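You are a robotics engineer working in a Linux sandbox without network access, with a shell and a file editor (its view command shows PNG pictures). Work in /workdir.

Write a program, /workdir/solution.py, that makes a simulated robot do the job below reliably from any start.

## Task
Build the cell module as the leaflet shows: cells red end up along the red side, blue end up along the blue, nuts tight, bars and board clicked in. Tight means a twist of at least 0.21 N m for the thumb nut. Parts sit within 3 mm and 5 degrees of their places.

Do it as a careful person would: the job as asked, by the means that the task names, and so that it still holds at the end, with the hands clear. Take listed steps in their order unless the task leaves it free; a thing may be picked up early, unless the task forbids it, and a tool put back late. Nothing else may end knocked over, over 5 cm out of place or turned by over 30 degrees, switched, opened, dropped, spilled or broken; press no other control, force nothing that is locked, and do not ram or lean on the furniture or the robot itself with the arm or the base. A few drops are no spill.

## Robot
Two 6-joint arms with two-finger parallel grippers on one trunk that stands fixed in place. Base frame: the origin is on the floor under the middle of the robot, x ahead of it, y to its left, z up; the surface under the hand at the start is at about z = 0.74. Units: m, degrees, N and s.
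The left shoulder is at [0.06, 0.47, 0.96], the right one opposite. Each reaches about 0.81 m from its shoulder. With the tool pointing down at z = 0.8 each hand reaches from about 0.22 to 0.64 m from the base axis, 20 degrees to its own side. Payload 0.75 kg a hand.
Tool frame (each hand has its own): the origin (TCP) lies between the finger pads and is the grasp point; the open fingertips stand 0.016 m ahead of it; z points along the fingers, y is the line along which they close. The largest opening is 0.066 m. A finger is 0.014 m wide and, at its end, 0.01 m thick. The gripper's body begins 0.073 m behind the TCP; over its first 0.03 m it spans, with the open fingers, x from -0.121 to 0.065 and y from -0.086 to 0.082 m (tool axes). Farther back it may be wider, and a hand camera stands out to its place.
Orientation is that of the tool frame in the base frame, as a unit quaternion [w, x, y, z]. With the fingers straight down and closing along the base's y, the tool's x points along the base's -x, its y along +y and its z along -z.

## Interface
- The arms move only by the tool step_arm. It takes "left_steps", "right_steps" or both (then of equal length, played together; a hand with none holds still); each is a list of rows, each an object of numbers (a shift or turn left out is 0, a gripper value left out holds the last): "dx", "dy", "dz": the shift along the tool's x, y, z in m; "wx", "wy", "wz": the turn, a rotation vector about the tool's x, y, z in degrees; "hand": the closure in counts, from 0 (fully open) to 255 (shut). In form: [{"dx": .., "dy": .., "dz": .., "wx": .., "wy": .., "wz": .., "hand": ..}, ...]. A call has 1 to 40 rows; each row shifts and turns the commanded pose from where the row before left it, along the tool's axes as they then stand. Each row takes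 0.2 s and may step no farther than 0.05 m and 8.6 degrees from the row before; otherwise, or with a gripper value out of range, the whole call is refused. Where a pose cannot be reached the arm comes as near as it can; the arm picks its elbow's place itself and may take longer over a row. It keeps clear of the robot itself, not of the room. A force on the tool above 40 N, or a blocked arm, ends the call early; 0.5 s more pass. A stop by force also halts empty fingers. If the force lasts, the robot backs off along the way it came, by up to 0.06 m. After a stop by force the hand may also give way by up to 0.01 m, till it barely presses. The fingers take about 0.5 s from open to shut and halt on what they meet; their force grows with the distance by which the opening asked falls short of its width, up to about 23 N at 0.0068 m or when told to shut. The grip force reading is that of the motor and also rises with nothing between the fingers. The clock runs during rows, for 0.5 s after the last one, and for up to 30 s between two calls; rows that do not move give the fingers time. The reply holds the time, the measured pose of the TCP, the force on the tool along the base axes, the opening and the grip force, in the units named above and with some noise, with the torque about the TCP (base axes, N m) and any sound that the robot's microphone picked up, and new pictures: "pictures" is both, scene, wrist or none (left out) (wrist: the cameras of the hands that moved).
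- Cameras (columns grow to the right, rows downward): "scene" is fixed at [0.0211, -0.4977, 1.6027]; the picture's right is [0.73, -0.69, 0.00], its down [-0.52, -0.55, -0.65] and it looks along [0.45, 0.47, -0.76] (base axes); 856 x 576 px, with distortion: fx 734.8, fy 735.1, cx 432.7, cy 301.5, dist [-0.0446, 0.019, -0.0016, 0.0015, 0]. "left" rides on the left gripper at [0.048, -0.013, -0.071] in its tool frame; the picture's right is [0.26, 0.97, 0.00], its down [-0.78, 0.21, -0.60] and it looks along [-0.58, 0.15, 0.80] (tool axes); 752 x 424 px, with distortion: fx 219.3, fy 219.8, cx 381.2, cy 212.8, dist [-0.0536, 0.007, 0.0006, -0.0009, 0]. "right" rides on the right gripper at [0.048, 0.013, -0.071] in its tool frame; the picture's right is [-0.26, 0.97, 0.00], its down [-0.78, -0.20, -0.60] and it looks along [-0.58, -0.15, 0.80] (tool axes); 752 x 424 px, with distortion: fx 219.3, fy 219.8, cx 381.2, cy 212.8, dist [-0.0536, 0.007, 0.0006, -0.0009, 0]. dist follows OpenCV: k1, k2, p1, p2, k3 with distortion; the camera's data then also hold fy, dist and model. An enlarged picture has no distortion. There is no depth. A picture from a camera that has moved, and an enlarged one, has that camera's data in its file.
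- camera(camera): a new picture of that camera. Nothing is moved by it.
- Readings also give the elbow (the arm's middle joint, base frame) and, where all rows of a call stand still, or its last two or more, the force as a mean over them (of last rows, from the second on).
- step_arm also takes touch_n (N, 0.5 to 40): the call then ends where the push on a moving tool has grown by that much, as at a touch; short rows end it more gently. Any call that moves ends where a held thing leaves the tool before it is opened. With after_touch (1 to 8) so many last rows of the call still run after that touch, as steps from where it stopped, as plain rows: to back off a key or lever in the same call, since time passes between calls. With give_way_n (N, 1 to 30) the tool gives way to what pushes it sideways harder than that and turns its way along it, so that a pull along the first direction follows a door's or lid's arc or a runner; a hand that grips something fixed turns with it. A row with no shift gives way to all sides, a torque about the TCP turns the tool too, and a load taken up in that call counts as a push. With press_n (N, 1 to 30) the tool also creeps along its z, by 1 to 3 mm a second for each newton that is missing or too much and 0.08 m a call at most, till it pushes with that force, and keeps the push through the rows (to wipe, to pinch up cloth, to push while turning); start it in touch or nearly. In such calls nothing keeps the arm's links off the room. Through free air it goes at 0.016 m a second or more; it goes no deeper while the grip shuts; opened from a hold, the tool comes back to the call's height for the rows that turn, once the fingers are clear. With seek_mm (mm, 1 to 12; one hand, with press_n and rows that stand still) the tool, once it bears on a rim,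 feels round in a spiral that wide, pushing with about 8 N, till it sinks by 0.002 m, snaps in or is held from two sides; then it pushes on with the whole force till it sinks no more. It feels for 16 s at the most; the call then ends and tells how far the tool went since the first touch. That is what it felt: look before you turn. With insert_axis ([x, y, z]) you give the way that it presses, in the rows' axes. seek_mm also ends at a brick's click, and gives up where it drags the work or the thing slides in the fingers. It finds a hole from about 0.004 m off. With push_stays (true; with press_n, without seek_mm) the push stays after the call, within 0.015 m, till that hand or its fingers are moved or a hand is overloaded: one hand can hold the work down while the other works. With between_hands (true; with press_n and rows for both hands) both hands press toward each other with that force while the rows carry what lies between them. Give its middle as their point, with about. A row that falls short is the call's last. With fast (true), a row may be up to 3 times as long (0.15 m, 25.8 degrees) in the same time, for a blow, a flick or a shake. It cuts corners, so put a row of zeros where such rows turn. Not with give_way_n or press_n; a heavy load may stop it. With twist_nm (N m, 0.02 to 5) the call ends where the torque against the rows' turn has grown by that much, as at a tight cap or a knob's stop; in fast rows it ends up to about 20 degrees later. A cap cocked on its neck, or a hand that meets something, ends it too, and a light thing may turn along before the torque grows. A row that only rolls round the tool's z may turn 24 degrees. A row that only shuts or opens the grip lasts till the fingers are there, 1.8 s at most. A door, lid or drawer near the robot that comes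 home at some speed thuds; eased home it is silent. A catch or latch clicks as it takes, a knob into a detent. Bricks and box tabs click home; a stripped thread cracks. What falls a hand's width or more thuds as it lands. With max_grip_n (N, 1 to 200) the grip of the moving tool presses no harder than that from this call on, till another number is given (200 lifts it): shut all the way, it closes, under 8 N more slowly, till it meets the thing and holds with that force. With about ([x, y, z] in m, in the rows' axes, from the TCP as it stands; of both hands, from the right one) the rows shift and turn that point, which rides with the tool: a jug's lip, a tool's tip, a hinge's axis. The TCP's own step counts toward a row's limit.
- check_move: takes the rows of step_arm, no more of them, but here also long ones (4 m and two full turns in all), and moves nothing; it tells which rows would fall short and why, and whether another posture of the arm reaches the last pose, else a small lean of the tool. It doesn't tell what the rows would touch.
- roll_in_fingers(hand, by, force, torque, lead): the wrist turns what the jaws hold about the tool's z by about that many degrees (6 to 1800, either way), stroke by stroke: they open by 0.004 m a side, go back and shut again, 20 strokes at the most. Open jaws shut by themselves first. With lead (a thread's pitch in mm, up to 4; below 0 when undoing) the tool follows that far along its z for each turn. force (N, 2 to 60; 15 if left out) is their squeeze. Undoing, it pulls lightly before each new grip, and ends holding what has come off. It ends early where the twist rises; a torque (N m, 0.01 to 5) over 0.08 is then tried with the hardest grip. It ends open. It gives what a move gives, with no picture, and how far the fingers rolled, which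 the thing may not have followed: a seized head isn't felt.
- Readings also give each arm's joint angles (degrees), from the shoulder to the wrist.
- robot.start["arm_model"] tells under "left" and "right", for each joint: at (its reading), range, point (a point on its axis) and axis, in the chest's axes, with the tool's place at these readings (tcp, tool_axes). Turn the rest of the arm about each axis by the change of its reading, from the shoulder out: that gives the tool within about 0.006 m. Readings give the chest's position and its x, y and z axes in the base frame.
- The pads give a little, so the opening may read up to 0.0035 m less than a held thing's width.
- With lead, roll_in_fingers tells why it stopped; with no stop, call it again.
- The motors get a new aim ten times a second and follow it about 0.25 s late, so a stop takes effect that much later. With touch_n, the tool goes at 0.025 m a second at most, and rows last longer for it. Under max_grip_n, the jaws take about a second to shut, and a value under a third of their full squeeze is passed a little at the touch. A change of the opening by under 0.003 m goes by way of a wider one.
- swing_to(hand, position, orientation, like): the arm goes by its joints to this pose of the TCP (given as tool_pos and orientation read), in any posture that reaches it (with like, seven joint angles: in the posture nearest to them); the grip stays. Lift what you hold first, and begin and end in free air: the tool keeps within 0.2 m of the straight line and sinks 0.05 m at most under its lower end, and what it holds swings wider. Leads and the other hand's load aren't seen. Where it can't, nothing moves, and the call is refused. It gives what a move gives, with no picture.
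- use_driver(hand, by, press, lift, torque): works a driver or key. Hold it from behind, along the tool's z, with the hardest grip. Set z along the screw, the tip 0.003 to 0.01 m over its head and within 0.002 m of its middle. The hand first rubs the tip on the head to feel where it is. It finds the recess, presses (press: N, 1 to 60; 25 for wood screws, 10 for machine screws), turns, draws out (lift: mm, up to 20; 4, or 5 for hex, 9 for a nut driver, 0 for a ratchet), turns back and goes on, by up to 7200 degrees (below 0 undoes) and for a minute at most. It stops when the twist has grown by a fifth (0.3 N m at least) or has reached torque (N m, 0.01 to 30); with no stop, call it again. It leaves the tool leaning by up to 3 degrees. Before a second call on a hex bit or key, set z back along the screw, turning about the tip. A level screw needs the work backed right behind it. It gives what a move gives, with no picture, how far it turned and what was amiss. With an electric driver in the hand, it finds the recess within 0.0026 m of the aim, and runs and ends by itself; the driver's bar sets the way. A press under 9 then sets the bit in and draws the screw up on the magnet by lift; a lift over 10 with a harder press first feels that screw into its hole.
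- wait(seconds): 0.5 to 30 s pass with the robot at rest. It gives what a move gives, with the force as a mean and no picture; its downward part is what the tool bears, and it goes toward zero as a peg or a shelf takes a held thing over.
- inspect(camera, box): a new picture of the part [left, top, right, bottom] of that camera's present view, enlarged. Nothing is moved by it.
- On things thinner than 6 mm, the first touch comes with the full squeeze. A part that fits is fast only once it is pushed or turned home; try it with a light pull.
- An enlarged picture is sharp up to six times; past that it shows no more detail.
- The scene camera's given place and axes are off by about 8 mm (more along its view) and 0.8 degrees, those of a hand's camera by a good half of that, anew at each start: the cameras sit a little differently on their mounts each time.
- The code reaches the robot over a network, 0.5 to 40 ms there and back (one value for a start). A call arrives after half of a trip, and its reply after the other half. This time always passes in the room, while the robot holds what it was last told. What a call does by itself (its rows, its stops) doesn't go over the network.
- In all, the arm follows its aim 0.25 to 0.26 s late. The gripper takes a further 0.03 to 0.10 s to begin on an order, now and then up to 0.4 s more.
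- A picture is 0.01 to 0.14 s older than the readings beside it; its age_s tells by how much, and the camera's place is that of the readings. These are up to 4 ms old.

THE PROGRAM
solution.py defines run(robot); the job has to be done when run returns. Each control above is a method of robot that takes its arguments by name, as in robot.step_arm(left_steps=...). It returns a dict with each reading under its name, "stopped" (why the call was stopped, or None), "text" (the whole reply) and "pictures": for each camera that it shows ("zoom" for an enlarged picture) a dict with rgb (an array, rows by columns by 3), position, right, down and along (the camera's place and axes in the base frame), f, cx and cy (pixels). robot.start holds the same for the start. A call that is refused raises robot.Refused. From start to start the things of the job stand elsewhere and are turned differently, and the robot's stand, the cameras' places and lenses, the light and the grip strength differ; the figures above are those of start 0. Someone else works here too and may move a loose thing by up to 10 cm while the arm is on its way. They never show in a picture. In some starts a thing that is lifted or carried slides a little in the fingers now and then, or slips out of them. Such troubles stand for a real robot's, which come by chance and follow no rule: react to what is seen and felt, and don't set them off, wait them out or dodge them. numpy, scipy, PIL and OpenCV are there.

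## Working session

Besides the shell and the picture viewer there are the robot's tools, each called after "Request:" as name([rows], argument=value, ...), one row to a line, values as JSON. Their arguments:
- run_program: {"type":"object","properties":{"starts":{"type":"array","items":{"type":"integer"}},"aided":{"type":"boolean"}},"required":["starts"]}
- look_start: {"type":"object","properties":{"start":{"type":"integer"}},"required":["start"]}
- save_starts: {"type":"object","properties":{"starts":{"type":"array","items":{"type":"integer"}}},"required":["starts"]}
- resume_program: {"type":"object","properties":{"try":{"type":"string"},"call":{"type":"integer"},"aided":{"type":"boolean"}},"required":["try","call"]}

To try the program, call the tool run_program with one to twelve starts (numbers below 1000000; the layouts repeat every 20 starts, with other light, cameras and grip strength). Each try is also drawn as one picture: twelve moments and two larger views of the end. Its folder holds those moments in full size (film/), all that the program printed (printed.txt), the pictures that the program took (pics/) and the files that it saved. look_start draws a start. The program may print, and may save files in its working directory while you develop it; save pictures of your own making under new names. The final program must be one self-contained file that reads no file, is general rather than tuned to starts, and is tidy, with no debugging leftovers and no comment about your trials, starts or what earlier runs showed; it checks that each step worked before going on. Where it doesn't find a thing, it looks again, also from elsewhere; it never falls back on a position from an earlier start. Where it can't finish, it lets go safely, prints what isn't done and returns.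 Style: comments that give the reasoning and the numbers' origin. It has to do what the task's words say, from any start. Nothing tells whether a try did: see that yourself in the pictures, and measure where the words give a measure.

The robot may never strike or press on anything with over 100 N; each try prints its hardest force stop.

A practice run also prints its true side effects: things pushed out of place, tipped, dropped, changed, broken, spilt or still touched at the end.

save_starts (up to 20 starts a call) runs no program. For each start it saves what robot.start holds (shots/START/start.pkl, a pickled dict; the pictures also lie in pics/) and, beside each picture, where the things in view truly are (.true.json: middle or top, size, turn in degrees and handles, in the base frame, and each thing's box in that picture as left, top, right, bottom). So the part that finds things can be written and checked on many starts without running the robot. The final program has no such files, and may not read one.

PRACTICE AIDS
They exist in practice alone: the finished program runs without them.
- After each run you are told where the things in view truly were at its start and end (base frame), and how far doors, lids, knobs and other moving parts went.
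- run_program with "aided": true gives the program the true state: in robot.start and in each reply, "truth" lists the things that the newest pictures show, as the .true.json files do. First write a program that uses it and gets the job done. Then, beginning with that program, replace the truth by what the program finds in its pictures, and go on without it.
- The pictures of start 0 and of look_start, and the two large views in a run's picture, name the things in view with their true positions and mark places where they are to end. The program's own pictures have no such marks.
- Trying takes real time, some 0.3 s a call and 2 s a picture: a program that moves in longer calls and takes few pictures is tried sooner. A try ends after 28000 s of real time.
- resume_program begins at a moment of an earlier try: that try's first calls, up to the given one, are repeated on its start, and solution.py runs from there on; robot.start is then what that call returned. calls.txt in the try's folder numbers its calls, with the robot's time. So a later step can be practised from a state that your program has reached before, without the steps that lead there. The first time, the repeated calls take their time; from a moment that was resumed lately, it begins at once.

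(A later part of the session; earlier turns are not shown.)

```bash
cd /workdir; cat src/p6_eye.py src/p7_arm.py
```

```text
# ---------------------------------------------------------------- an arm as the map knows it

def pose_in(reply, side):
    return pose(Rotation.from_quat(np.roll(reply[side + "_orientation"], -1)).as_matrix(), reply[side + "_tool_pos"])


def camera_in(picture):
    axes = np.array([picture[k] for k in ("right", "down", "along")]).T
    return pose(Rotation.from_matrix(axes).as_matrix(), picture["position"])


class Limb:
    """Where an arm's tool and camera truly are, and what its camera shows."""

    # What the arm's model leaves unexplained; it changes as the posture does.
    SLACK = spread(*[0.6 * MM] * 3, *[0.15 * DEG] * 3)

    def __init__(self, start, world, side):
        self.world, self.side, self.other, self.offering = world, side, None, False
        self.shoulder = np.add(start["chest position"], start["arm_model"][side]["point"][1])
        self.outward = np.sign(self.shoulder[1])
        self.chain = world.add(Chain(self.shoulder), Chain.DOUBT)
        self.tool = world.add(Body(self.chain, np.eye(4)), self.SLACK)
        self.mount = inv(pose_in(start, side)) @ camera_in(start["pictures"][side])
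        self.camera = world.add(Body(self.tool, self.mount), spread(*[4 * MM] * 3, *[0.4 * DEG] * 3))
        self.opening, self.wood = start[side + "_grip_width"], np.array([190, 172, 145], np.float32)
        self.follow(pose_in(start, side))

    def follow(self, reading):
        """Take over a tool pose as the motors read it."""
        q = angles(shift(*-self.shoulder) @ reading)
        keep = 0.95 * np.exp(-norm(q - self.chain.q) / 0.8)
        self.chain.place(q)
        self.tool.local = nudged(np.eye(4), keep * gap(self.tool.local, np.eye(4)))
        self.world.loosen(self.tool, (1 - keep ** 2) * self.SLACK, keep)

    def view_of(self, picture):
        """A picture of this hand's camera, placed by the readings that came with it."""
        self.follow(camera_in(picture) @ inv(self.mount))
        view = View(picture, self.camera)
        self.hide_hands(view)
        self.wood = view.balance(self.wood)
        return view

    def hide_hands(self, view):
        view.free[:] = 1
        # The fingers are black, and lie so near the lens that their hulls cover much more than they do.
        dark = cv2.morphologyEx(np.uint8((view.rgb < 0.42 * self.wood).all(2)), cv2.MORPH_OPEN, np.ones((5, 5)))
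        for hull in finger_hulls(self.opening, 2 * MM):
            view.mask(apply(self.tool.pose, hull), cv2.dilate(dark, np.ones((9, 9))) > 0)
        # A hand that offers a cell lies behind it, and is as dull in colour as the room.
        if self.other.offering:
            view.backdrop = [Solid(BACKDROP, view.pose @ shift(z=view.depth(self.other.tool.pose[:3, 3]) + 0.05))]
        for hull in finger_hulls(self.other.opening, 2 * MM) + [HAND_BODY] * (not self.other.offering):
            corners = apply(self.other.tool.pose, hull)
            if view.depth(corners).min() > 0.01:
                view.mask(corners)

    def find_mount(self, view):
        """Learn how the camera sits on the hand from where it sees the open fingertips."""
        view.free[:] = 1
        rows = self.world.between(self.tool, self.camera)
        doubt = rows @ self.world.doubt @ rows.T
        solid = Solid(None, self.tool.pose)
        outline, information, evidence = fit(view, solid, doubt, [], FingerOutline)
        self.world.report(view, None, outline, outline.agreement(), 1, 1)
        if outline.agreement() > 0.6:
            softer = inv(np.eye(6) + information @ spread(*[0.4 * MM] * 3, *[2 * DEG] * 3))
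            self.world.absorb(rows, softer @ information, softer @ evidence)
            view.pose = self.camera.pose
        self.hide_hands(view)


# ---------------------------------------------------------------- moving an arm

# The TCP's height for long moves: a cell in the fingers then clears the finished module by 0.02 m.
TRAVEL = TABLE + 0.21
# The part of a hand camera's picture that looks between and past the fingers.
BOX = [150, 0, 610, 259]


class Trouble(Exception):
    """A step didn't go as planned; the caller may try again."""


def blend(a, b, t):
    return nudged(a, t * gap(b, a))


def hand_pose(place, azimuth, tilt=0.0, roll=0.0):
    """The tool pointing down at a place, its tip swung out towards the azimuth by the tilt."""
    return pose(rz(azimuth) @ ry(-tilt) @ DOWN @ rz(roll), place)


def lowest(tools):
    """How far down the hand and a cell in its fingers reach, for each tool pose."""
    return (tools[..., 2, :3] @ np.array(HAND_BODY + [(0, 0, 0.065)]).T).min(-1) + tools[..., 2, 3]


def counts(width):
    return int(np.clip(round(255 * (1 - width / WIDEST)), 0, 255))


class Arm(Limb):
    """Moves the true tool, allowing for the arm's errors and for its joints' friction."""

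    # A moving joint trails its command by a bias and a friction band. These first guesses come
    # from stepping each joint to and fro; every move then refines them.
    BIAS = np.array([0, -0.4, -0.1, 0, 0.15, -0.05]) * DEG
    BAND = np.array([0.15, 0.7, 0.55, 0.25, 0.3, 0.28]) * DEG
    # N m per radian, from the torque that the readings show for a joint's lag.
    STIFFNESS = np.array([43, 265, 227, 10, 37, 10.4])
    # Joint ranges from arm_model with a reserve; the elbow is kept off its stretch, where it is vague.
    LOWEST = np.array([-165, -95, 26, -160, 12, -165]) * DEG
    HIGHEST = np.array([165, 68.5, 170, 160, 121, 165]) * DEG

    def __init__(self, robot, world, side):
        super().__init__(robot.start, world, side)
        self.robot, self.reply = robot, robot.start
        self.command, self.astray = pose_in(robot.start, side), True
        self.friction = np.c_[self.BIAS, self.BAND]
        self.friction_doubt = np.tile(spread(0.3 * DEG, 0.1 * DEG), (6, 1, 1))
        self.heading = np.zeros(6)
        self.held, self.grasp, self.parked, self.snaps = None, None, False, 0
        self.mishaps, self.fumbled = [], False

    def strain(self, tools):
        """For true tool poses, a cost that grows as the elbow nears its stretch and the other joints
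        their limits; inf beyond them. Poses like one at which something went wrong cost more."""
        q = angles(inv(self.chain.foot()) @ tools) - self.chain.errors[:6]
        room = np.minimum(q - self.LOWEST, self.HIGHEST - q) / DEG
        cost = np.square(np.maximum(1 - room / [20, 12, 25, 40, 20, 20], 0)) @ [1, 1, 3, 2, 2, 1]
        for mishap in self.mishaps:
            parallel = (tools[..., :3, :3] * mishap[:3, :3]).sum((-1, -2)) > 1 + 2 * np.cos(25 * DEG)
            cost += 4 * (parallel & (norm(tools[..., :2, 3] - mishap[:2, 3], axis=-1) < 0.02))
        return np.where((room > 0).all(-1), cost + 0.1 * q[..., 5] ** 2, np.inf)

    def solve(self, tool):
        q = self.chain.angles_for(tool @ inv(self.tool.local))
        if q is None:
            raise Trouble(f"the {self.side} arm can't reach a pose on its way")
        return q

    def commanded(self):
        q = angles(shift(*-self.shoulder) @ self.command)
        return self.chain.q if np.isnan(q).any() else q

    def listen(self, reply):
        """A catch snaps as it takes and pops as it comes undone; the count tells how many hold."""
        heard = " ".join(re.findall(r"heard:.*", reply["text"]))
        self.snaps += heard.count("snap") - heard.count("pop")
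        return reply

    def hear(self, reply):
        self.reply = self.listen(reply)
        for arm in (self, self.other):
            arm.opening = reply[arm.side + "_grip_width"]
            arm.follow(pose_in(reply, arm.side))
        return reply

    def lose_command(self):
        """After a stop, or a call that steers itself, the command is only known to be near the tool."""
        self.command = pose_in(self.reply, self.side)
        self.astray = "pose is now the measured one" not in self.reply["text"]
        self.heading[:] = 0

    def send(self, commands, hand=None):
        """Play a list of joint commands as rows."""
        rows = []
        for q in commands:
            target = shift(*self.shoulder) @ frames(q)[-1]
            step = gap(target, self.command)
            # A row may go 0.05 m and 8.6 degrees.
            for left in range(int(max(norm(step[:3]) / 0.048, norm(step[3:]) / (8.3 * DEG))) + 1, 0, -1):
                then = blend(self.command, target, 1 / left)
                row = gap(inv(self.command) @ then, np.eye(4)) / [1, 1, 1, DEG, DEG, DEG]
                rows.append(dict(zip(("dx", "dy", "dz", "wx", "wy", "wz"), row.tolist())))
                self.command = then
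        if hand is not None:
            rows[0]["hand"] = counts(hand)
        for k in range(0, len(rows), 40):
            self.hear(self.robot.step_arm(**{self.side + "_steps": rows[k:k + 40]}))
            if self.reply["stopped"]:
                self.lose_command()
                raise Trouble(f"the {self.side} arm was stopped: {self.reply['stopped']}")
            if self.held and self.empty():
                raise Trouble(f"the {self.held.kind} slipped out of the {self.side} hand")

    def trace(self, path, hand=None, free=True):
        """Go through joint readings, leading each joint by its friction in the way that it turns."""
        begin = before = self.chain.q
        lead, commands = self.commanded() - before, []
        for q in path:
            turning = np.abs(q - before) > 0.04 * DEG
            self.heading = np.where(turning, np.sign(q - before), self.heading)
            lead = np.where(turning, self.friction[:, 0] + self.friction[:, 1] * self.heading, lead)
            before = np.where(turning, q, before)
            commands.append(before + lead)
        self.send(commands, hand)
        if free:
            self.learn_friction(np.abs(before - begin) > 0, norm(before - begin))

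    def learn_friction(self, turned, travel):
        trail = self.commanded() - self.chain.q
        self.friction_doubt[:, 0, 0] += (0.05 * DEG) ** 2 + (0.005 * travel) ** 2
        for j in np.flatnonzero(turned):
            row, doubt = np.array([1, self.heading[j]]), self.friction_doubt[j]
            gain = doubt @ row / (row @ doubt @ row + (0.15 * DEG) ** 2)
            self.friction[j] += gain * np.clip(trail[j] - row @ self.friction[j], -DEG, DEG)
            doubt -= np.outer(gain, row @ doubt)

    @staticmethod
    def eased(step, pace):
        """Fractions of a way at pace metres (or 200 times as many degrees) a row, slow at both ends."""
        rows = int(1.25 * max(norm(step[:3]) / pace, norm(step[3:]) / (200 * pace * DEG))) + 1
        speed = np.minimum(np.minimum(np.arange(rows), np.arange(rows)[::-1]) + 1, 3)
        return np.cumsum(speed) / speed.sum()

    def glide(self, target, pace=0.015, hand=None, free=True):
        """A straight move of the true tool."""
        here = self.tool.pose
        self.trace([self.solve(blend(here, target, t)) for t in self.eased(gap(target, here), pace)], hand, free)

    def regain_command(self):
        """swing_to is the one call that sets the command outright; it needs free air."""
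        if self.astray:
            here = self.reply
            self.command = pose_in(here, self.side)
            self.hear(self.robot.swing_to(hand=self.side, position=here[self.side + "_tool_pos"],
                                          orientation=here[self.side + "_orientation"],
                                          like=here[self.side + "_joint angles"]))
            self.astray = False

    def swing(self, target, hand=None):
        """A long move by the joints, which neither dips below its ends nor bulges towards the leaflet."""
        self.regain_command()
        begin, end = self.chain.q, self.solve(target)
        swept = max(np.abs(end - begin).max(), norm(gap(target, self.tool.pose)[3:]))
        floor = min(lowest(self.tool.pose), lowest(target), TABLE + 0.16)
        front = max(self.tool.pose[0, 3], target[0, 3], 0.62)
        path = []
        for t in self.eased(np.r_[0.5 * norm((end - begin)[:3]), 0, 0, swept], 0.035):
            q = begin + t * (end - begin)
            tool = self.chain.tool_at(q)
            kept = self.chain.angles_for(shift(min(front - tool[0, 3], 0), 0, max(floor - lowest(tool), 0)) @ tool)
            path.append(q if kept is None or t > 0.999 else kept)
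        self.trace(path, hand)

    def lifted(self, tool, rise):
        """The pose so much higher, its tip swung outwards as far as reaching it takes."""
        tool = shift(z=rise) @ tool
        sideways = unit(np.cross(tool[:3, 3] - self.shoulder, UP))
        for swung in np.arange(0, 40, 2) * DEG:
            for back in (0, 0.02, 0.04) if swung > 30 * DEG else (0,):
                there = nudged(tool, np.r_[back * np.cross(sideways, UP), swung * sideways])
                if self.strain(there) < np.inf:
                    return there
        return tool

    def rise(self):
        if self.tool.pose[2, 3] < TRAVEL - 0.02:
            if self.astray:
                self.glide(self.lifted(self.tool.pose, 0.035), pace=0.008, free=False)
                self.regain_command()
            self.descend(self.tool.pose, TRAVEL - self.tool.pose[2, 3], 0, pace=0.02)

    def descend(self, base, to, start, pace=0.012, hand=None):
        """Go straight down or up over a pose, between two heights above it."""
        shares = self.eased(np.r_[to - start, np.zeros(5)], pace)
        offset = gap(self.tool.pose, self.lifted(base, start))
        self.trace([self.solve(nudged(self.lifted(base, start + t * (to - start)), offset * max(1 - 2 * t, 0)))
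                    for t in shares], hand)

    def travel(self, base, to, hand=None):
        """Over everything on the table to a height above a pose."""
        self.other.park()
        self.rise()
        top = max(TRAVEL - base[2, 3], to)
        self.parked = False
        self.swing(self.lifted(base, top), hand)
        if top > to:
            self.descend(base, to, top, pace=0.02)

    def park(self):
        if not self.parked:
            self.rise()
            self.swing(hand_pose((0.27, 0.42 * self.outward, TABLE + 0.28), -0.2 * self.outward))
            self.parked = True

    def grip(self, width):
        self.hear(self.robot.step_arm(**{self.side + "_steps": [{"hand": counts(width)}]}))
        if self.reply["stopped"]:
            self.lose_command()

    def grips(self, width):
        """The pads give, so the opening reads about 1 mm less than what lies between them."""
        return abs(self.opening - width + MM) < 3 * MM

    def empty(self):
        return self.opening < 2 * MM

    def slid(self, since=None):
        """Whether the held part has slid by a third of the pads' length, or swung, from its grasp or a later pose."""
        moved = self.held.local @ (self.grasp.local if since is None else inv(since))
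        return norm(apply(moved, PINCH) - PINCH) > 7 * MM or norm(turn_of(moved[:3, :3])) > 12 * DEG

    def step_note(self, goal):
        pass

    def height_over(self, base):
        return self.tool.pose[2, 3] - base[2, 3]

    def push(self, base, force):
        """Press the fingertips straight down, over a pose. The joints are springs, so each is
        commanded on by its share of the torque; a lower pose alone would also shove sideways."""
        links = [self.chain.foot() @ m for m in frames(self.chain.q + self.chain.offsets(self.chain.q))]
        give = -force * jacobian(links, apply(self.tool.pose, PINCH))[2] / self.STIFFNESS
        self.heading = np.where(np.abs(give) > 0.1 * DEG, np.sign(give), self.heading)
        lead = self.friction[:, 0] + self.friction[:, 1] * self.heading
        end = self.solve(shift(z=self.height_over(base)) @ base) + lead + give
        self.send(np.linspace(self.commanded(), end, 2 + int(force / 2.5))[1:])

    def relax(self):
        """Take the tension out of the joints, so that the hand stays put when the fingers open."""
        self.heading[:] = 0
        self.send([self.chain.q + self.friction[:, 0]])

    def sink(self, base, force, rim=0.0):
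        """Lower the tool towards a pose in short steps, till something snaps in, or it bears on something
        and a push takes it no farther; nothing is expected above the rim. The force reading is mostly
        friction, so the touch is told by the tool's falling behind. Returns its height over the pose."""
        goal, snaps = self.height_over(base), self.snaps
        for _ in range(30):
            goal -= 3 * MM
            self.trace([self.solve(shift(z=goal) @ base)], free=goal > rim + 3 * MM)
            height = self.height_over(base)
            self.step_note(goal)
            if height - goal > 3 * MM:
                for share in np.linspace(0, force, 2 + force // 7)[1:]:
                    if self.snaps <= snaps and self.height_over(base) > height - 2.5 * MM:
                        self.push(base, share)
                goal = self.height_over(base)
                if goal > height - 2.5 * MM:
                    break
            if self.snaps > snaps or height < -8 * MM:
                break
        return self.height_over(base)

    def roll(self, angle, pace, twist=None):
        """Turn the wrist alone, at pace a row, till the torque against it has grown by twist.
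        Returns whether it was stopped."""
        count = int(abs(angle) / pace) + 1
        rows = [{"wz": angle / count / DEG}] * count
        for k in range(0, count, 40):
            self.hear(self.robot.step_arm(**{self.side + "_steps": rows[k:k + 40]}, **{"twist_nm": twist} if twist else {}))
            if self.reply["stopped"]:
                self.lose_command()
                return True
            self.command = self.command @ pose(rz(angle / count * len(rows[k:k + 40])))
        return False

    def twist(self):
        """The torque that the wrist's motor puts out, clockwise as the tool looks."""
        return -np.dot(self.reply[self.side + "_ft_torque"], pose_in(self.reply, self.side)[:3, 2])

    def view(self):
        return self.view_of(self.listen(self.robot.inspect(camera=self.side, box=BOX))["pictures"]["zoom"])

    def viewpoint(self, spot, distance, roll):
        """The least tilted tool pose from which the camera has the spot in the middle of what it sees
        past the fingers, or None."""
        back = shift(*-apply(self.mount, distance * unit(np.array([0, -0.42, 1]))))
        for tilt in np.arange(-10, 50, 5) * DEG:
            tool = hand_pose(spot, np.arctan2(*(spot - self.shoulder)[1::-1]), tilt, roll) @ back
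            if self.strain(tool) < 1.2:
                return tool
```

```bash
cd /workdir; cat src/p8_plan.py
```

```text
# ---------------------------------------------------------------- choosing how to hold a part

# The pads press hardest midway between the TCP and the fingertips.
PINCH = np.array([FINGER_X / 2, 0, 8 * MM])

FLIP = pose(rx(np.pi), (0, 0, CELL_LENGTH))
# From this far back the taker sees the whole of a part that it is offered.
STANDOFF = 0.07
# What a stop on the table adds to a route's cost.
DETOUR = 3


def hold(width, reach, closing=0, side=0, cost=0):
    """A way to hold a part, in mm and degrees: its width there, the point down to which the fingertips
    reach, the turn of the line of closing from the part's y, and the turn about the part's x from above
    to the side from which the hand comes."""
    return width * MM, pose(rx(side * DEG) @ rz(closing * DEG), np.multiply(reach, MM)), cost


# Fingers that close along a bar have its back under them when they press it in.
BAR_HOLDS = [hold(12.8, (0, 0, 12.2), a, cost=1.5 * np.cos(a * DEG) ** 2) for a in range(0, 180, 30)]
# The later holds of each kind are for a part that has fallen over, and leave room for the other hand.
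HOLDS = {
    "cell": [hold(21, (0, 0, 48)), hold(21, (0, 0, 22), side=180)],
    "strip": [hold(25, (0, 0, 22)), hold(25, (18, 0, 24), cost=6), hold(25, (36, 0, 22), cost=np.inf),
              hold(44, (12, 6, 22), side=90)],
    # Held across its ridge, the top hides the whole module from the camera.
    "top": [hold(13.6, (0, 0, 20), cost=3), hold(50, (0, 0, 16), 90)],
    "nut": [hold(30.4, (0, 0, 6.5)), hold(30.4, (0, 0, 16), side=180)],
    "red bar": BAR_HOLDS + [hold(10.4, (30, 5, 5.2), side=90)],
    "blue bar": BAR_HOLDS + [hold(10.4, (30, 5, 5.2), side=90)],
    "board": [hold(7.4, (0, 0, 18)), hold(40, (0, 0, 18), 90), hold(40, (0, 3, 8), 90, side=90)],
    # These hold nothing: the fingertips bear on a part from above to press it home.
    "bar's back": [hold(26, (0, 0, 10.3), a, cost=abs(a - 90) / 30) for a in (60, 90, 120)] + [hold(0, (0, 0, 30.6), cost=3)],
    "board's edge": [hold(14, (0, 0, 35.3), 90), hold(0, (0, 0, 35.3), cost=1)],
    "point": [hold(0, (0, 0, 0))],
}


def alike(kind):
    """The turns about its upright axis that leave a part looking the same."""
    return [pose(rz(a * DEG)) for a in range(0, 360, {"top": 360, "cell": 10, "nut": 10, "point": 10}.get(kind, 180))]


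@functools.cache
def hand_shape(opening_mm):
    """The gripper in boxes, from the task's figures and the finger wedges in the pictures."""
    x, half = FINGER_X / MM, opening_mm / 2
    rail, camera, mount = (-30, 34, -86, 86, -160, -73), (34, 68, -28, 28, -95, -62), (-125, -30, -36, 36, -160, -85)
    knuckles = (x - 22, x + 28, -half - 36, half + 36, -73, -28)
    boxes = [(BLACK, *box) for box in (rail, camera, mount, knuckles)]
    for s in SIDES:
        boxes += [(BLACK, x - 8.5, x + 7.5, s * half, s * (half + 10), -8, 16),
                  (BLACK, x - 14, x + 14, s * half, s * (half + 18), -28, -8)]
    return Shape(boxes)


def clearance(solid, obstacles, enough=0.015):
    """The least distance of a solid from the table and the obstacles, up to enough."""
    points = apply(solid.pose, solid.shape.points)
    least = enough
    for other in obstacles:
        near = points[norm(points - other.middle, axis=1) < other.shape.radius + least]
        if len(near) or norm(other.middle - solid.middle) < solid.shape.radius:
            least = min(least, other.distance(near).min(initial=least),
                        solid.distance(apply(other.pose, other.shape.skin)).min())
        if least == 0:
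            break
    return least


class Grasp:
    """The tool's pose in a part's frame for one hold, tilted about the line of closing to reach farther."""

    def __init__(self, kind, width, frame, cost, tilt):
        self.kind, self.width, self.tilt, self.axes = kind, width, tilt, frame[:3, :3]
        axes = frame[:3, :3] @ ry(-tilt * DEG) @ DOWN
        # The fingertip's lower corner, 8 mm ahead of the pinch and 7 mm beside it, sets the height.
        self.pinch = apply(frame, (8 * abs(np.cos(tilt * DEG)) + 7 * abs(np.sin(tilt * DEG))) * MM * UP)
        # A nut is held on the wrist's axis, about which it will be turned.
        self.local = pose(axes, self.pinch - axes @ (PINCH * (kind != "nut", 1, 1)))
        self.cost = min((tilt / (22 if tilt > 0 else 14)) ** 2, 6 + abs(tilt) / 50) + 0.5 * (tilt != 0)
        # A part held far from its middle may droop.
        self.cost += (frame[0, 3] / 0.014) ** 2
        # At its seat a part goes in best from straight above, and a nut in no other way.
        self.seating = np.inf if tilt and kind == "nut" else cost + (tilt / 20) ** 2

    def skews(self):
        """Costs and turns by which the jaws may meet the part askew; they square it up as they shut."""
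        yield 0, np.eye(4)
        leans = {"strip": (0, -10, 10), "board": (0,)}.get(self.kind, ())
        for yaw, lean in itertools.product((0, -7, 7, -14, 14, -21, 21), leans):
            if yaw or lean:
                about = pose(self.axes, self.pinch)
                askew = about @ pose(rz(yaw * DEG) @ rx(lean * DEG)) @ inv(about)
                yield 1 + (yaw / (13 if self.kind == "strip" else 5)) ** 2 + (lean / 5) ** 2, askew

    def opening(self, tool, where, picking):
        """How wide the jaws open to take the part, with more room if askew, or to let it go."""
        askew = 0 if self.kind in ROUND else norm(np.cross(tool[:3, 1], where[:3, :3] @ self.local[:3, 1]))
        return min(self.width + (13 * MM + 0.05 * askew if picking else 5.5 * MM), WIDEST)


@functools.cache
def grasps(kind):
    tilts = [0, 8, 16, 24, 32, 40, 46, 52, 58, -8, -16, -24, -32] + [74, 90, -90] * (kind in ROUND)
    return [Grasp(kind, width, frame @ pose(rz(half)), cost, tilt) for width, frame, cost in HOLDS[kind]
            for half in (0, np.pi)[:1 + (kind not in ROUND)] for tilt in tilts]


@functools.cache
def approaches(kind, picking):
    """For each grasp of a kind, the tool's poses in the part's frame, with what each costs."""
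    ways = [[(cost, same @ skew @ grasp.local) for same in alike(kind) for cost, skew in grasp.skews()
             if picking or not cost] for grasp in grasps(kind)]
    return np.array([[cost for cost, _ in row] for row in ways]), np.array([[m for _, m in row] for row in ways])


class Station:
    """A pose at which a part is taken or left, and how well each arm and grasp can do that there."""

    def __init__(self, kind, where, obstacles, rise=0.03, picking=False, seating=False):
        self.kind, self.where, self.obstacles, self.rise, self.picking = kind, where, obstacles, rise, picking
        self.extra, local = approaches(kind, picking)
        if seating:
            self.extra = self.extra + [[grasp.seating] for grasp in grasps(kind)]
        self.nominal, self.tools, self.strains, self.found = where @ local, {}, {}, {}

    def costs(self, arm):
        """The cost of each grasp and way, as far as the arm's joints go. A held part counts as it lies."""
        if arm not in self.strains:
            tools = self.tools[arm] = self.nominal.copy()
            if arm.held:
                tools[grasps(self.kind).index(arm.grasp)] @= inv(arm.held.local @ arm.grasp.local)
            down, strains = tools[..., 2, 2] < -0.5, np.full(self.extra.shape, np.inf)
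            strains[down] = np.maximum(arm.strain(tools[down]), arm.strain(shift(z=self.rise) @ tools[down]))
            self.strains[arm] = self.extra + strains
        return self.strains[arm]

    def bounds(self, arm):
        """The least that each grasp can cost here, or what it does cost where that has been worked out."""
        return np.array([self.found.get((arm, grasp), [bound])[0]
                         for grasp, bound in zip(grasps(self.kind), self.costs(arm).min(1))])

    def best(self, arm, grasp):
        """Cost and tool pose of the best way with this grasp, with the room round the hand counted in."""
        if (arm, grasp) not in self.found:
            g, best = grasps(self.kind).index(grasp), (np.inf, None)
            for k in np.argsort(self.costs(arm)[g]):
                cost, tool = self.costs(arm)[g, k], self.tools[arm][g, k]
                if cost >= best[0]:
                    break
                hand = Solid(hand_shape(round(grasp.opening(tool, self.where, self.picking) / MM)), tool)
                # The table's height is known better than the parts' places, so its room counts double.
                over = apply(tool, hand.shape.points)[:, 2].min() - TABLE
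                room = min(clearance(hand, self.obstacles), 2 * over + 2 * MM)
                cost += 2 * (1 - room / 0.015) ** 2 + 8 * max(1 - room / (3 * MM), 0)
                if room > 0.5 * MM and cost < best[0]:
                    best = (cost, tool)
            self.found[arm, grasp] = best
        return self.found[arm, grasp]


def choices(arms, stations, only):
    """Each arm and grasp (or only one grasp) with the least that it can cost to serve all these stations."""
    return [(grasp.cost + bound, arm, grasp) for arm in arms
            for grasp, bound in zip(grasps(stations[0].kind), sum(station.bounds(arm) for station in stations))
            if only in (None, grasp)]


def least(arms, stations, only=None):
    return min(choice[0] for choice in choices(arms, stations, only))


def choose(arms, stations, only=None):
    """Cost, arm and grasp of the best way to serve all these stations with one grasp."""
    best = (np.inf, None, None)
    for bound, arm, grasp in sorted(choices(arms, stations, only), key=first):
        if bound >= best[0]:
            break
        cost = grasp.cost + sum(station.best(arm, grasp)[0] for station in stations)
        if cost < best[0]:
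            best = (cost, arm, grasp)
    return best


def best_stop(arms, before, spots, target, only):
    """Cost, arm, grasp and spot of the best way for these arms from the stations before to one of the
    spots, and for either arm from there to the target with a new grasp."""
    anyone, best = [arms[0], arms[0].other], (np.inf, None, None, None)
    listed = [(least(arms, [*before, spot], only) + least(anyone, [spot, target]), spot) for spot in spots]
    for bound, spot in sorted(listed, key=first)[:40]:
        if bound + DETOUR < best[0] - 1:
            cost, arm, grasp = choose(arms, [*before, spot], only)
            best = min(best, (cost + choose(anyone, [spot, target])[0] + DETOUR, arm, grasp, spot), key=first)
    return best


@functools.cache
def passes(giving, taking):
    """The taker's tool poses, in the giver's tool frame, in which both hands fit on one part."""
    giver = [Solid(hand_shape(round(giving.width / MM) + spare), np.eye(4)) for spare in (0, 8)]
    taker = hand_shape(round(taking.width / MM) + 12)
    tools = [inv(giving.local) @ same @ taking.local for same in alike(giving.kind)[::1 + (giving.kind in ROUND)]]
    return [tool for tool in tools if norm(apply(tool, PINCH) - PINCH) > 0.02 or abs(tool[1, 1]) < 0.3
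            if all(clearance(Solid(taker, tool @ shift(z=-back)), giver) > 3 * MM for back in (0, 0.03))]


def meeting(giver, grasp):
    """Cost, giver's tool pose and taker's pose relative to it for passing a part above the module:
    each hand comes from its own side, and the taker's camera looks down past the giver's fingers."""
    side, best = giver.outward, (np.inf, None, None)
    ways = np.array([hand_pose((0, 0, 0), -side * azimuth * DEG, tilt * DEG, roll * DEG)
                     for azimuth in range(50, 131, 20) for tilt in range(30, 121, 15) for roll in range(0, 360, 30)])
    gives = np.concatenate([shift(x, y * side, TABLE + z) @ ways
                            for x in (0.32, 0.38, 0.44) for y in (-0.03, 0.03, 0.09) for z in (0.28, 0.34)])
    giving = np.where(lowest(gives) > TABLE + 0.15, giver.strain(gives), np.inf)
    gives, giving = gives[giving < 2], giving[giving < 2]
    for way in passes(giver.grasp, grasp):
        takes = gives @ way
        costs = giving + np.maximum(giver.other.strain(takes), giver.other.strain(takes @ shift(z=-STANDOFF)))
        costs += way[1, 0] ** 2 + 1 - takes[:, 2, 0]
        costs[(lowest(takes) < TABLE + 0.15) | (side * takes[:, 1, 2] < 0.3)] = np.inf
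        best = min(best, (costs.min(), gives[costs.argmin()], way), key=first)
    return best
```

```bash
cd /workdir; sed -n 1,360p src/p9_job.py
```

```text
# ---------------------------------------------------------------- the job

# Spots on a hand's own side (x, y), with the camera's distance and the hand's roll for each. The first
# set covers the work area; the second looks behind things and out to the table's edges.
SURVEY = ((0.37, 0.04, 0.36, 0), (0.6, 0.04, 0.36, 30), (0.57, 0.33, 0.35, -45), (0.38, 0.33, 0.36, -100),
          (0.28, 0.14, 0.3, -60), (0.45, 0.14, 0.3, 80))
FARTHER = ((0.3, 0.5, 0.34, 0), (0.55, 0.52, 0.34, 40), (0.7, 0.3, 0.32, 0), (0.68, 0.1, 0.3, -50),
           (0.5, 0.0, 0.28, -90), (0.5, 0.25, 0.28, 100))
# In mm: the top's upper face over the table, the height over it at which a nut meets the thread, and its pitch.
DECK, THREAD, LEAD = 80.9, 8, 1.25
# A stroke of three quarters of a turn: the jaws then shut across any offset that the last stroke
# had along them, so the nut stays on the wrist's axis and the module isn't walked over the table.
STROKE = 270 * DEG
# In N m. The task asks for 0.21 at the nut, and the wrist's reading includes up to 0.15 of friction.
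# A weak grip may slip on the nut before TIGHT is read; a reading that stays over FIRM then has to do.
TIGHT, FIRM = 0.4, 0.3
# The parts that click in, and where they are pressed.
CLICKING = {"red bar": "bar's back", "blue bar": "bar's back", "board": "board's edge"}


class Seat:
    """A part's place in the module: its pose on the holder, how far below its rim that lies (both
    given in mm), and the push in N that takes it home."""

    def __init__(self, kind, place, depth, force, rest=np.eye(4)):
        self.kind, self.local, self.rest = kind, shift(*np.array(place) * MM) @ rest, rest
        self.depth, self.force, self.part = depth * MM, force, None


def leaflet_steps():
    """The leaflet's steps, in order; the seats within one step may be filled in any order."""
    return {
        "cooling strip": [Seat("strip", (0, 0, 6), 14, 4)],
        "cells, red end up": [Seat("cell", (x, -SOCKETS_Y, 6), 14, 4) for x in SOCKETS_X],
        "cells, blue end up": [Seat("cell", (x, SOCKETS_Y, 6), 14, 4, FLIP) for x in SOCKETS_X],
        "top holder": [Seat("top", (0, 0, 68), 21, 6)],
        "nuts": [Seat("nut", (s * STUDS_X, 0, DECK + THREAD), 7.5, 4) for s in SIDES],
        "bars": [Seat("red bar", (0, -FRAMES_Y, DECK), 4.8, 18), Seat("blue bar", (0, FRAMES_Y, DECK), 4.8, 18)],
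        "board": [Seat("board", (0, 0, 89), 10, 18)],
    }


class Job:
    def __init__(self, robot):
        self.robot, self.world, self.steps = robot, Map(), leaflet_steps()
        self.arms = [Arm(robot, self.world, side) for side in ("left", "right")]
        self.arms[0].other, self.arms[1].other = self.arms[::-1]
        self.to_do, self.clues, self.shunned, self.missing = list(self.steps), [], [], 0

    @property
    def holder(self):
        if self.world.lacks("holder"):
            raise Trouble("the black holder isn't to be seen")
        return self.world.parts("holder")[0]

    def loose(self, kind):
        return [part for part in self.world.parts(kind) if part.parent is None]

    def filled(self, kinds):
        return [seat for step in self.steps.values() for seat in step if seat.part and seat.kind in kinds]

    def snaps(self):
        return sum(arm.snaps for arm in self.arms)

    def note(self, *words):
        pass

    def show(self, view):
        pass

    # ------------------------------------------------------------ looking

    def look(self, arm):
        return self.world.study(arm.view(), fallen=True)

    def look_at(self, arm, spot, distance, roll):
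        """Bring a camera over a spot on the table, if the arm can. Returns whether it did."""
        tool = arm.viewpoint(np.array([*spot[:2], TABLE]), distance, roll * arm.outward * DEG)
        if tool is not None:
            arm.travel(tool, 0, hand=None if arm.held else WIDEST)
        return tool is not None

    def nearest_arm(self, spot):
        return self.arms[int(spot[1] < 0)]

    def survey(self):
        """Each hand maps its half of the table, which also calibrates its arm and camera."""
        for arm in self.arms[::-1]:
            for n, (x, y, distance, roll) in enumerate(SURVEY):
                if self.look_at(arm, (x, arm.outward * y), distance, roll):
                    view = arm.view()
                    if n in (0, 3):
                        arm.find_mount(view)
                    self.world.study(view)

    def lacking(self):
        return sum(self.world.lacks(kind) for kind in SHAPES if kind != "leaflet")

    def search(self):
        """Look for what the map lacks: first where it was last known to be, then all over the table."""
        views = [(self.nearest_arm(spot), spot, 0.33, roll) for spot in self.clues for roll in (0, 80, -80)]
        arms = self.arms if self.clues and self.clues[0][1] > 0 else self.arms[::-1]
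        for places in (SURVEY, FARTHER):
            views += [(arm, (x, arm.outward * y), distance, roll) for arm in arms for x, y, distance, roll in places]
        self.clues = []
        for n, (arm, spot, distance, roll) in enumerate(views):
            if self.lacking() and self.look_at(arm, spot, distance, roll):
                self.look(arm)
                if n >= 2:
                    self.world.tumbled |= {kind for kind in HOLDS if kind in SHAPES and self.world.lacks(kind)}
        self.missing = self.lacking()
        self.note("searched", [kind for kind in SHAPES if self.world.lacks(kind)])

    def watch(self, arm):
        """Look at the held part and at what lies under it on the table. Returns the view."""
        view = arm.view()
        if arm.held not in self.world.study(view, fallen=True):
            self.find_held(view, arm)
        return view

    def find_held(self, view, arm):
        """A held part that doesn't show where it was has slid or swung in the fingers, so it is sought
        farther afield. Returns whether it was found."""
        doubt = self.world.doubt.copy()
        for slide, pivot in ((5 * MM, 10 * DEG), (9 * MM, 30 * DEG)):
            self.loosen_held(arm, slide, pivot)
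            if self.world.locate(view, arm.held, strict=True) == THERE:
                self.note("slid", gap(arm.held.local, inv(arm.grasp.local)))
                return True
            self.world.doubt = doubt.copy()
        self.note("held part not found")
        return False

    def spot_held(self, looker, holder):
        """Look at a held part up in the air, with either hand's camera. Returns whether it showed."""
        view = looker.view()
        found = self.world.locate(view, holder.held) == THERE or self.find_held(view, holder)
        self.show(view)
        return found

    def check_module(self, arm):
        """If the last picture didn't show the module where the map has it, find it anew from above."""
        bodies = [self.holder] + [seat.part for seat in self.filled(["top"])]
        verdicts = [self.world.verdicts.get(part, UNSEEN) for part in bodies]
        members = [part for part, verdict in self.world.verdicts.items() if verdict == THERE and part.parent in bodies]
        if THERE in verdicts or max(verdicts) == UNSEEN or len(members) > 2 * (GONE in verdicts):
            return
        for slide, roll in itertools.product((0.008, 0.025, 0.06), (0, 70)):
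            if self.look_at(arm, self.holder.middle, 0.36, roll) and self.world.seek(arm.view(), bodies[-1], slide):
                self.look(arm)
                break
        raise Trouble("the module wasn't where it had been seen")

    # ------------------------------------------------------------ taking and leaving

    def approach(self, arm, part, way, opening):
        """Look at a part before the hand comes nearer: it may have been moved, or another put beside it."""
        where = part.middle
        self.look(arm)
        if part not in self.world.parts():
            self.clues.append(where)
            raise Trouble(f"the {part.kind} was no longer where it had been seen")
        if not clearance(Solid(hand_shape(round(opening / MM) - 4), part.pose @ way), self.world.solids(but=[part])):
            raise Trouble(f"there was no room for the fingers beside the {part.kind}")

    def take(self, arm, part, station, grasp):
        tool = station.best(arm, grasp)[1]
        opening, way = grasp.opening(tool, station.where, True), inv(part.pose) @ tool
        arm.travel(tool, 0.11, hand=WIDEST)
        self.approach(arm, part, way, opening)
        arm.descend(part.pose @ way, 0.036, 0.11, hand=opening)
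        self.approach(arm, part, way, opening)
        arm.descend(part.pose @ way, 0.008, 0.036, pace=0.008)
        arm.descend(part.pose @ way, 0, 0.008, pace=0.004)
        if norm(gap(arm.tool.pose, part.pose @ way)[:3]) > 3 * MM:
            arm.glide(part.pose @ way, pace=0.004)
        self.close_on(arm, part, grasp, opening)
        arm.descend(arm.tool.pose, 0.03, 0, pace=0.008)
        self.watch(arm)

    def close_on(self, arm, part, grasp, opening):
        """The jaws centre the part and square it up; along the pads it stays where it was."""
        ideal, pinch = inv(grasp.local), shift(*grasp.pinch)
        off = min((gap(inv(arm.tool.pose) @ part.pose @ same @ pinch, ideal @ pinch) for same in alike(part.kind)),
                  key=norm)
        arm.grip(0)
        self.note("took", part.kind, off, arm.opening)
        if not arm.grips(grasp.width):
            arm.grip(opening)
            raise Trouble(f"the {part.kind} wasn't between the fingers")
        arm.held, arm.grasp, arm.fumbled = part, grasp, False
        self.world.tumbled.discard(part.kind)
        local = nudged(ideal @ pinch, off * (1, 0, 1, 0, 1, 0)) @ inv(pinch)
        self.world.attach(part, arm.tool, local, np.zeros((6, 6)))
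        self.loosen_held(arm, 1.2 * MM, 2.5 * DEG)

    def loosen_held(self, arm, slide, pivot):
        """A held part can slide along the pads and pivot between them; it gives little in other ways."""
        lever = carry(arm.held.local[:3, 3] - PINCH)
        twist = 0.8 if arm.held.kind.endswith("bar") else 0.15
        doubt = spread(slide, 0.15 * slide, slide, 0.15 * pivot, pivot, twist * pivot)
        self.world.loosen(arm.held, lever @ doubt @ lever.T)

    def let_go(self, arm, parent, where, doubt):
        """Leave the held part at a pose in the parent's frame."""
        arm.relax()
        part, arm.held = arm.held, None
        arm.grip(arm.grasp.width + 5.5 * MM)
        self.world.attach(part, parent, where, doubt)
        return part

    def set_down(self, arm, station):
        part = arm.held
        where = station.best(arm, arm.grasp)[1] @ part.local
        arm.travel(where @ inv(part.local), 0.075)
        self.loosen_held(arm, MM, 2 * DEG)
        if not self.world.bare(self.watch(arm), Solid(part.shape, where)):
            self.shunned.append(where[:3, 3])
            raise Trouble(f"something lay where the {part.kind} was to be put down")
        arm.descend(where @ inv(part.local), 6 * MM, 0.075)
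        arm.sink(where @ inv(part.local), 2)
        where[:2, 3] += (part.middle - apply(where, part.shape.middle))[:2]
        self.let_go(arm, None, where, flat_doubt(2 * MM, 2 * DEG))
        arm.descend(arm.tool.pose, 0.035, 0, pace=0.008)
        self.look(arm)

    def shove(self, part):
        """Where no grasp is to be had, put the shut fingertips on a part and drag it to where one is."""
        others, crown = self.world.solids(but=[part]), apply(part.pose, part.shape.skin)
        crown = crown[crown[:, 2] > crown[:, 2].max() - 2 * MM]
        points = [crown.mean(0)] + [crown[norm(crown - arm.shoulder, axis=1).argmin()] for arm in self.arms]
        stations = [Station("point", shift(*0.7 * point + 0.3 * points[0]), others) for point in points]
        cost, arm, grasp, station = min((choose(self.arms, [s]) + (s,) for s in stations), key=first)
        if cost == np.inf:
            raise Trouble(f"the {part.kind} lies where no hand can touch it")
        tool, room, moves = station.best(arm, grasp)[1], clearance(part, others), []
        for angle in np.arange(0, 360, 20) * DEG:
            way = [shift(*rz(angle)[:, 0] * length) for length in (0.01, 0.025, 0.04)]
            rooms = [clearance(Solid(part.shape, m @ part.pose), others, 0.04) for m in way]
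            hand = Solid(hand_shape(0), way[-1] @ tool)
            if min(rooms) >= min(room, 3 * MM) and clearance(hand, others):
                moves.append((arm.strain(hand.pose) - 100 * sum(rooms), way[-1]))
        cost, move = min(moves, key=first, default=(np.inf, None))
        if cost == np.inf:
            raise Trouble(f"the {part.kind} is hemmed in")
        way = inv(part.pose) @ tool
        self.note("shove", part.kind, arm.side, grasp.tilt, part.middle, move[:3, 3])
        arm.travel(tool, 0.07, hand=WIDEST)
        self.approach(arm, part, way, 4 * MM)
        arm.descend(part.pose @ way, 0.008, 0.07, hand=0)
        arm.sink(part.pose @ way, 2)
        arm.glide(shift(z=-2 * MM) @ move @ arm.tool.pose, pace=0.003, free=False)
        arm.relax()
        arm.descend(arm.tool.pose, 0.035, 0, pace=0.006)
        part.local = move @ part.local
        self.lose(part)

    def lay_aside(self, arm):
        """Put the held part down, upright if it can stand and the hand can manage that."""
        for rest, _, _ in RESTS[arm.held.kind][::-1 if arm.held.kind == "board" else 1]:
            spots = sorted(self.spots(arm.held, rest), key=lambda spot: least([arm], [spot], arm.grasp))
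            for spot in spots:
                if spot.best(arm, arm.grasp)[0] < np.inf:
                    return self.set_down(arm, spot)
        raise Trouble(f"there is no room to put the {arm.held.kind} down")

    def hand_over(self, giver, grasp, offer, way):
        """Turn a part over: the other hand takes it from another side."""
        taker, part = giver.other, giver.held
        way, opening = giver.grasp.local @ way, min(grasp.width + 0.012, WIDEST)
        giver.travel(offer, 0)
        self.loosen_held(giver, MM, 2 * DEG)
        self.spot_held(giver, giver)
        if giver.slid():
            return
        taker.parked = False
        taker.swing(part.pose @ way @ shift(z=-STANDOFF), hand=WIDEST)
        giver.offering, seen = True, False
        try:
            for back, last in ((0.04, False), (0.01, True)):
                seen |= self.spot_held(taker, giver)
                if giver.slid() or last and not seen:
                    raise Trouble(f"the {part.kind} didn't hang as it should in the other hand")
                taker.glide(part.pose @ way @ shift(z=-back), pace=0.008, hand=opening)
            taker.glide(part.pose @ way, pace=0.004)
            self.close_on(taker, part, grasp, opening)
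        finally:
            # Whichever hand is left without the part draws back, before the other moves.
            giver.offering, giver.fumbled, idle = False, not taker.held, giver if taker.held else taker
            idle.held = None
            idle.grip(idle.opening + 0.009)
            idle.glide(idle.tool.pose @ shift(z=-0.05), pace=0.01, free=False)
            idle.park()

    def insert(self, arm, seat, station):
        """Steer the held part into its seat by sight; where it lands on the rim, lift it and aim anew."""
        part, planned, allowance = arm.held, arm.held.local, np.zeros(2)
        local = inv(self.holder.pose) @ station.best(arm, arm.grasp)[1] @ planned

        def aim(aside=0):
            return self.holder.pose @ shift(*allowance + aside) @ local @ inv(part.local)

        def misfit():
            offset = gap(part.pose @ inv(seat.rest), self.holder.pose @ local @ inv(seat.rest))
            return both(self.holder.pose[:3, :3].T) @ offset

        # A cell is lined up above the others, and keeps 3 mm off the last one and off the strip's pad.
        cell, low = seat.kind == "cell", seat.depth + 0.014
        aside = 3 * MM * cell * np.array([1, np.sign(seat.local[1, 3])])
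        heights = (CELL_LENGTH + 0.022, CELL_LENGTH + 0.007, low) if cell else (seat.depth + 0.04, low)
        arm.travel(aim(aside), heights[0])
        self.loosen_held(arm, MM, 2 * DEG)
        self.watch(arm)
        self.check_module(arm)
        if arm.slid(planned):
            return
        for start, to in itertools.pairwise(heights):
            arm.descend(aim(aside), to, start)
        for _ in range(8):
            self.watch(arm)
            arm.descend(aim(), seat.depth + 6 * MM, low, pace=0.004)
            self.note("above", misfit())
            self.misfit = misfit
            snaps = arm.snaps
            height = arm.sink(aim(), seat.force, seat.depth)
            self.misfit = None
            self.note("sunk", misfit(), arm.snaps - snaps)
            if arm.snaps > snaps:
                break
            arm.relax()
            self.world.loosen(self.holder, flat_doubt(MM, 0.7 * DEG))
            self.loosen_held(arm, 0.7 * MM, 2 * DEG)
            self.watch(arm)
            self.note("seen", misfit())
            if -5 * MM < misfit()[2] < min(3 * MM, seat.depth / 3):
                break
            # Friction makes the hand stray the same way in each descent.
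            allowance[:] = np.clip(allowance - 0.3 * misfit()[:2], -1.5 * MM, 1.5 * MM)
            arm.descend(aim(), low + 0.01, height, pace=0.004)
            arm.descend(aim(), low, low + 0.01, pace=0.004)
        else:
            raise Trouble(f"the {seat.kind} wouldn't go in")
        seat.part = self.let_go(arm, self.holder, local, spread(*[0.5 * MM] * 3, DEG, DEG, 0.5 * DEG))
        arm.descend(arm.tool.pose, 0.035, 0, pace=0.008)
        self.look(arm)
        self.note("left", misfit(), "verdict", self.world.verdicts.get(part), self.snaps())
        self.confirm(arm, seat)

    def confirm(self, arm, seat):
        """A part that the last picture doesn't show in its seat is looked for there from other sides,
        and counts as lost if that seat is seen to be empty."""
        part, verdicts = seat.part, [self.world.verdicts.get(seat.part, UNSEEN)]
        for roll in (0, 70, -70):
            if THERE not in verdicts and self.look_at(arm, part.middle, 0.33, roll):
                self.look(arm)
                self.check_module(arm)
                verdicts.append(self.world.verdicts.get(part, UNSEEN))
        if THERE not in verdicts and GONE in verdicts:
```

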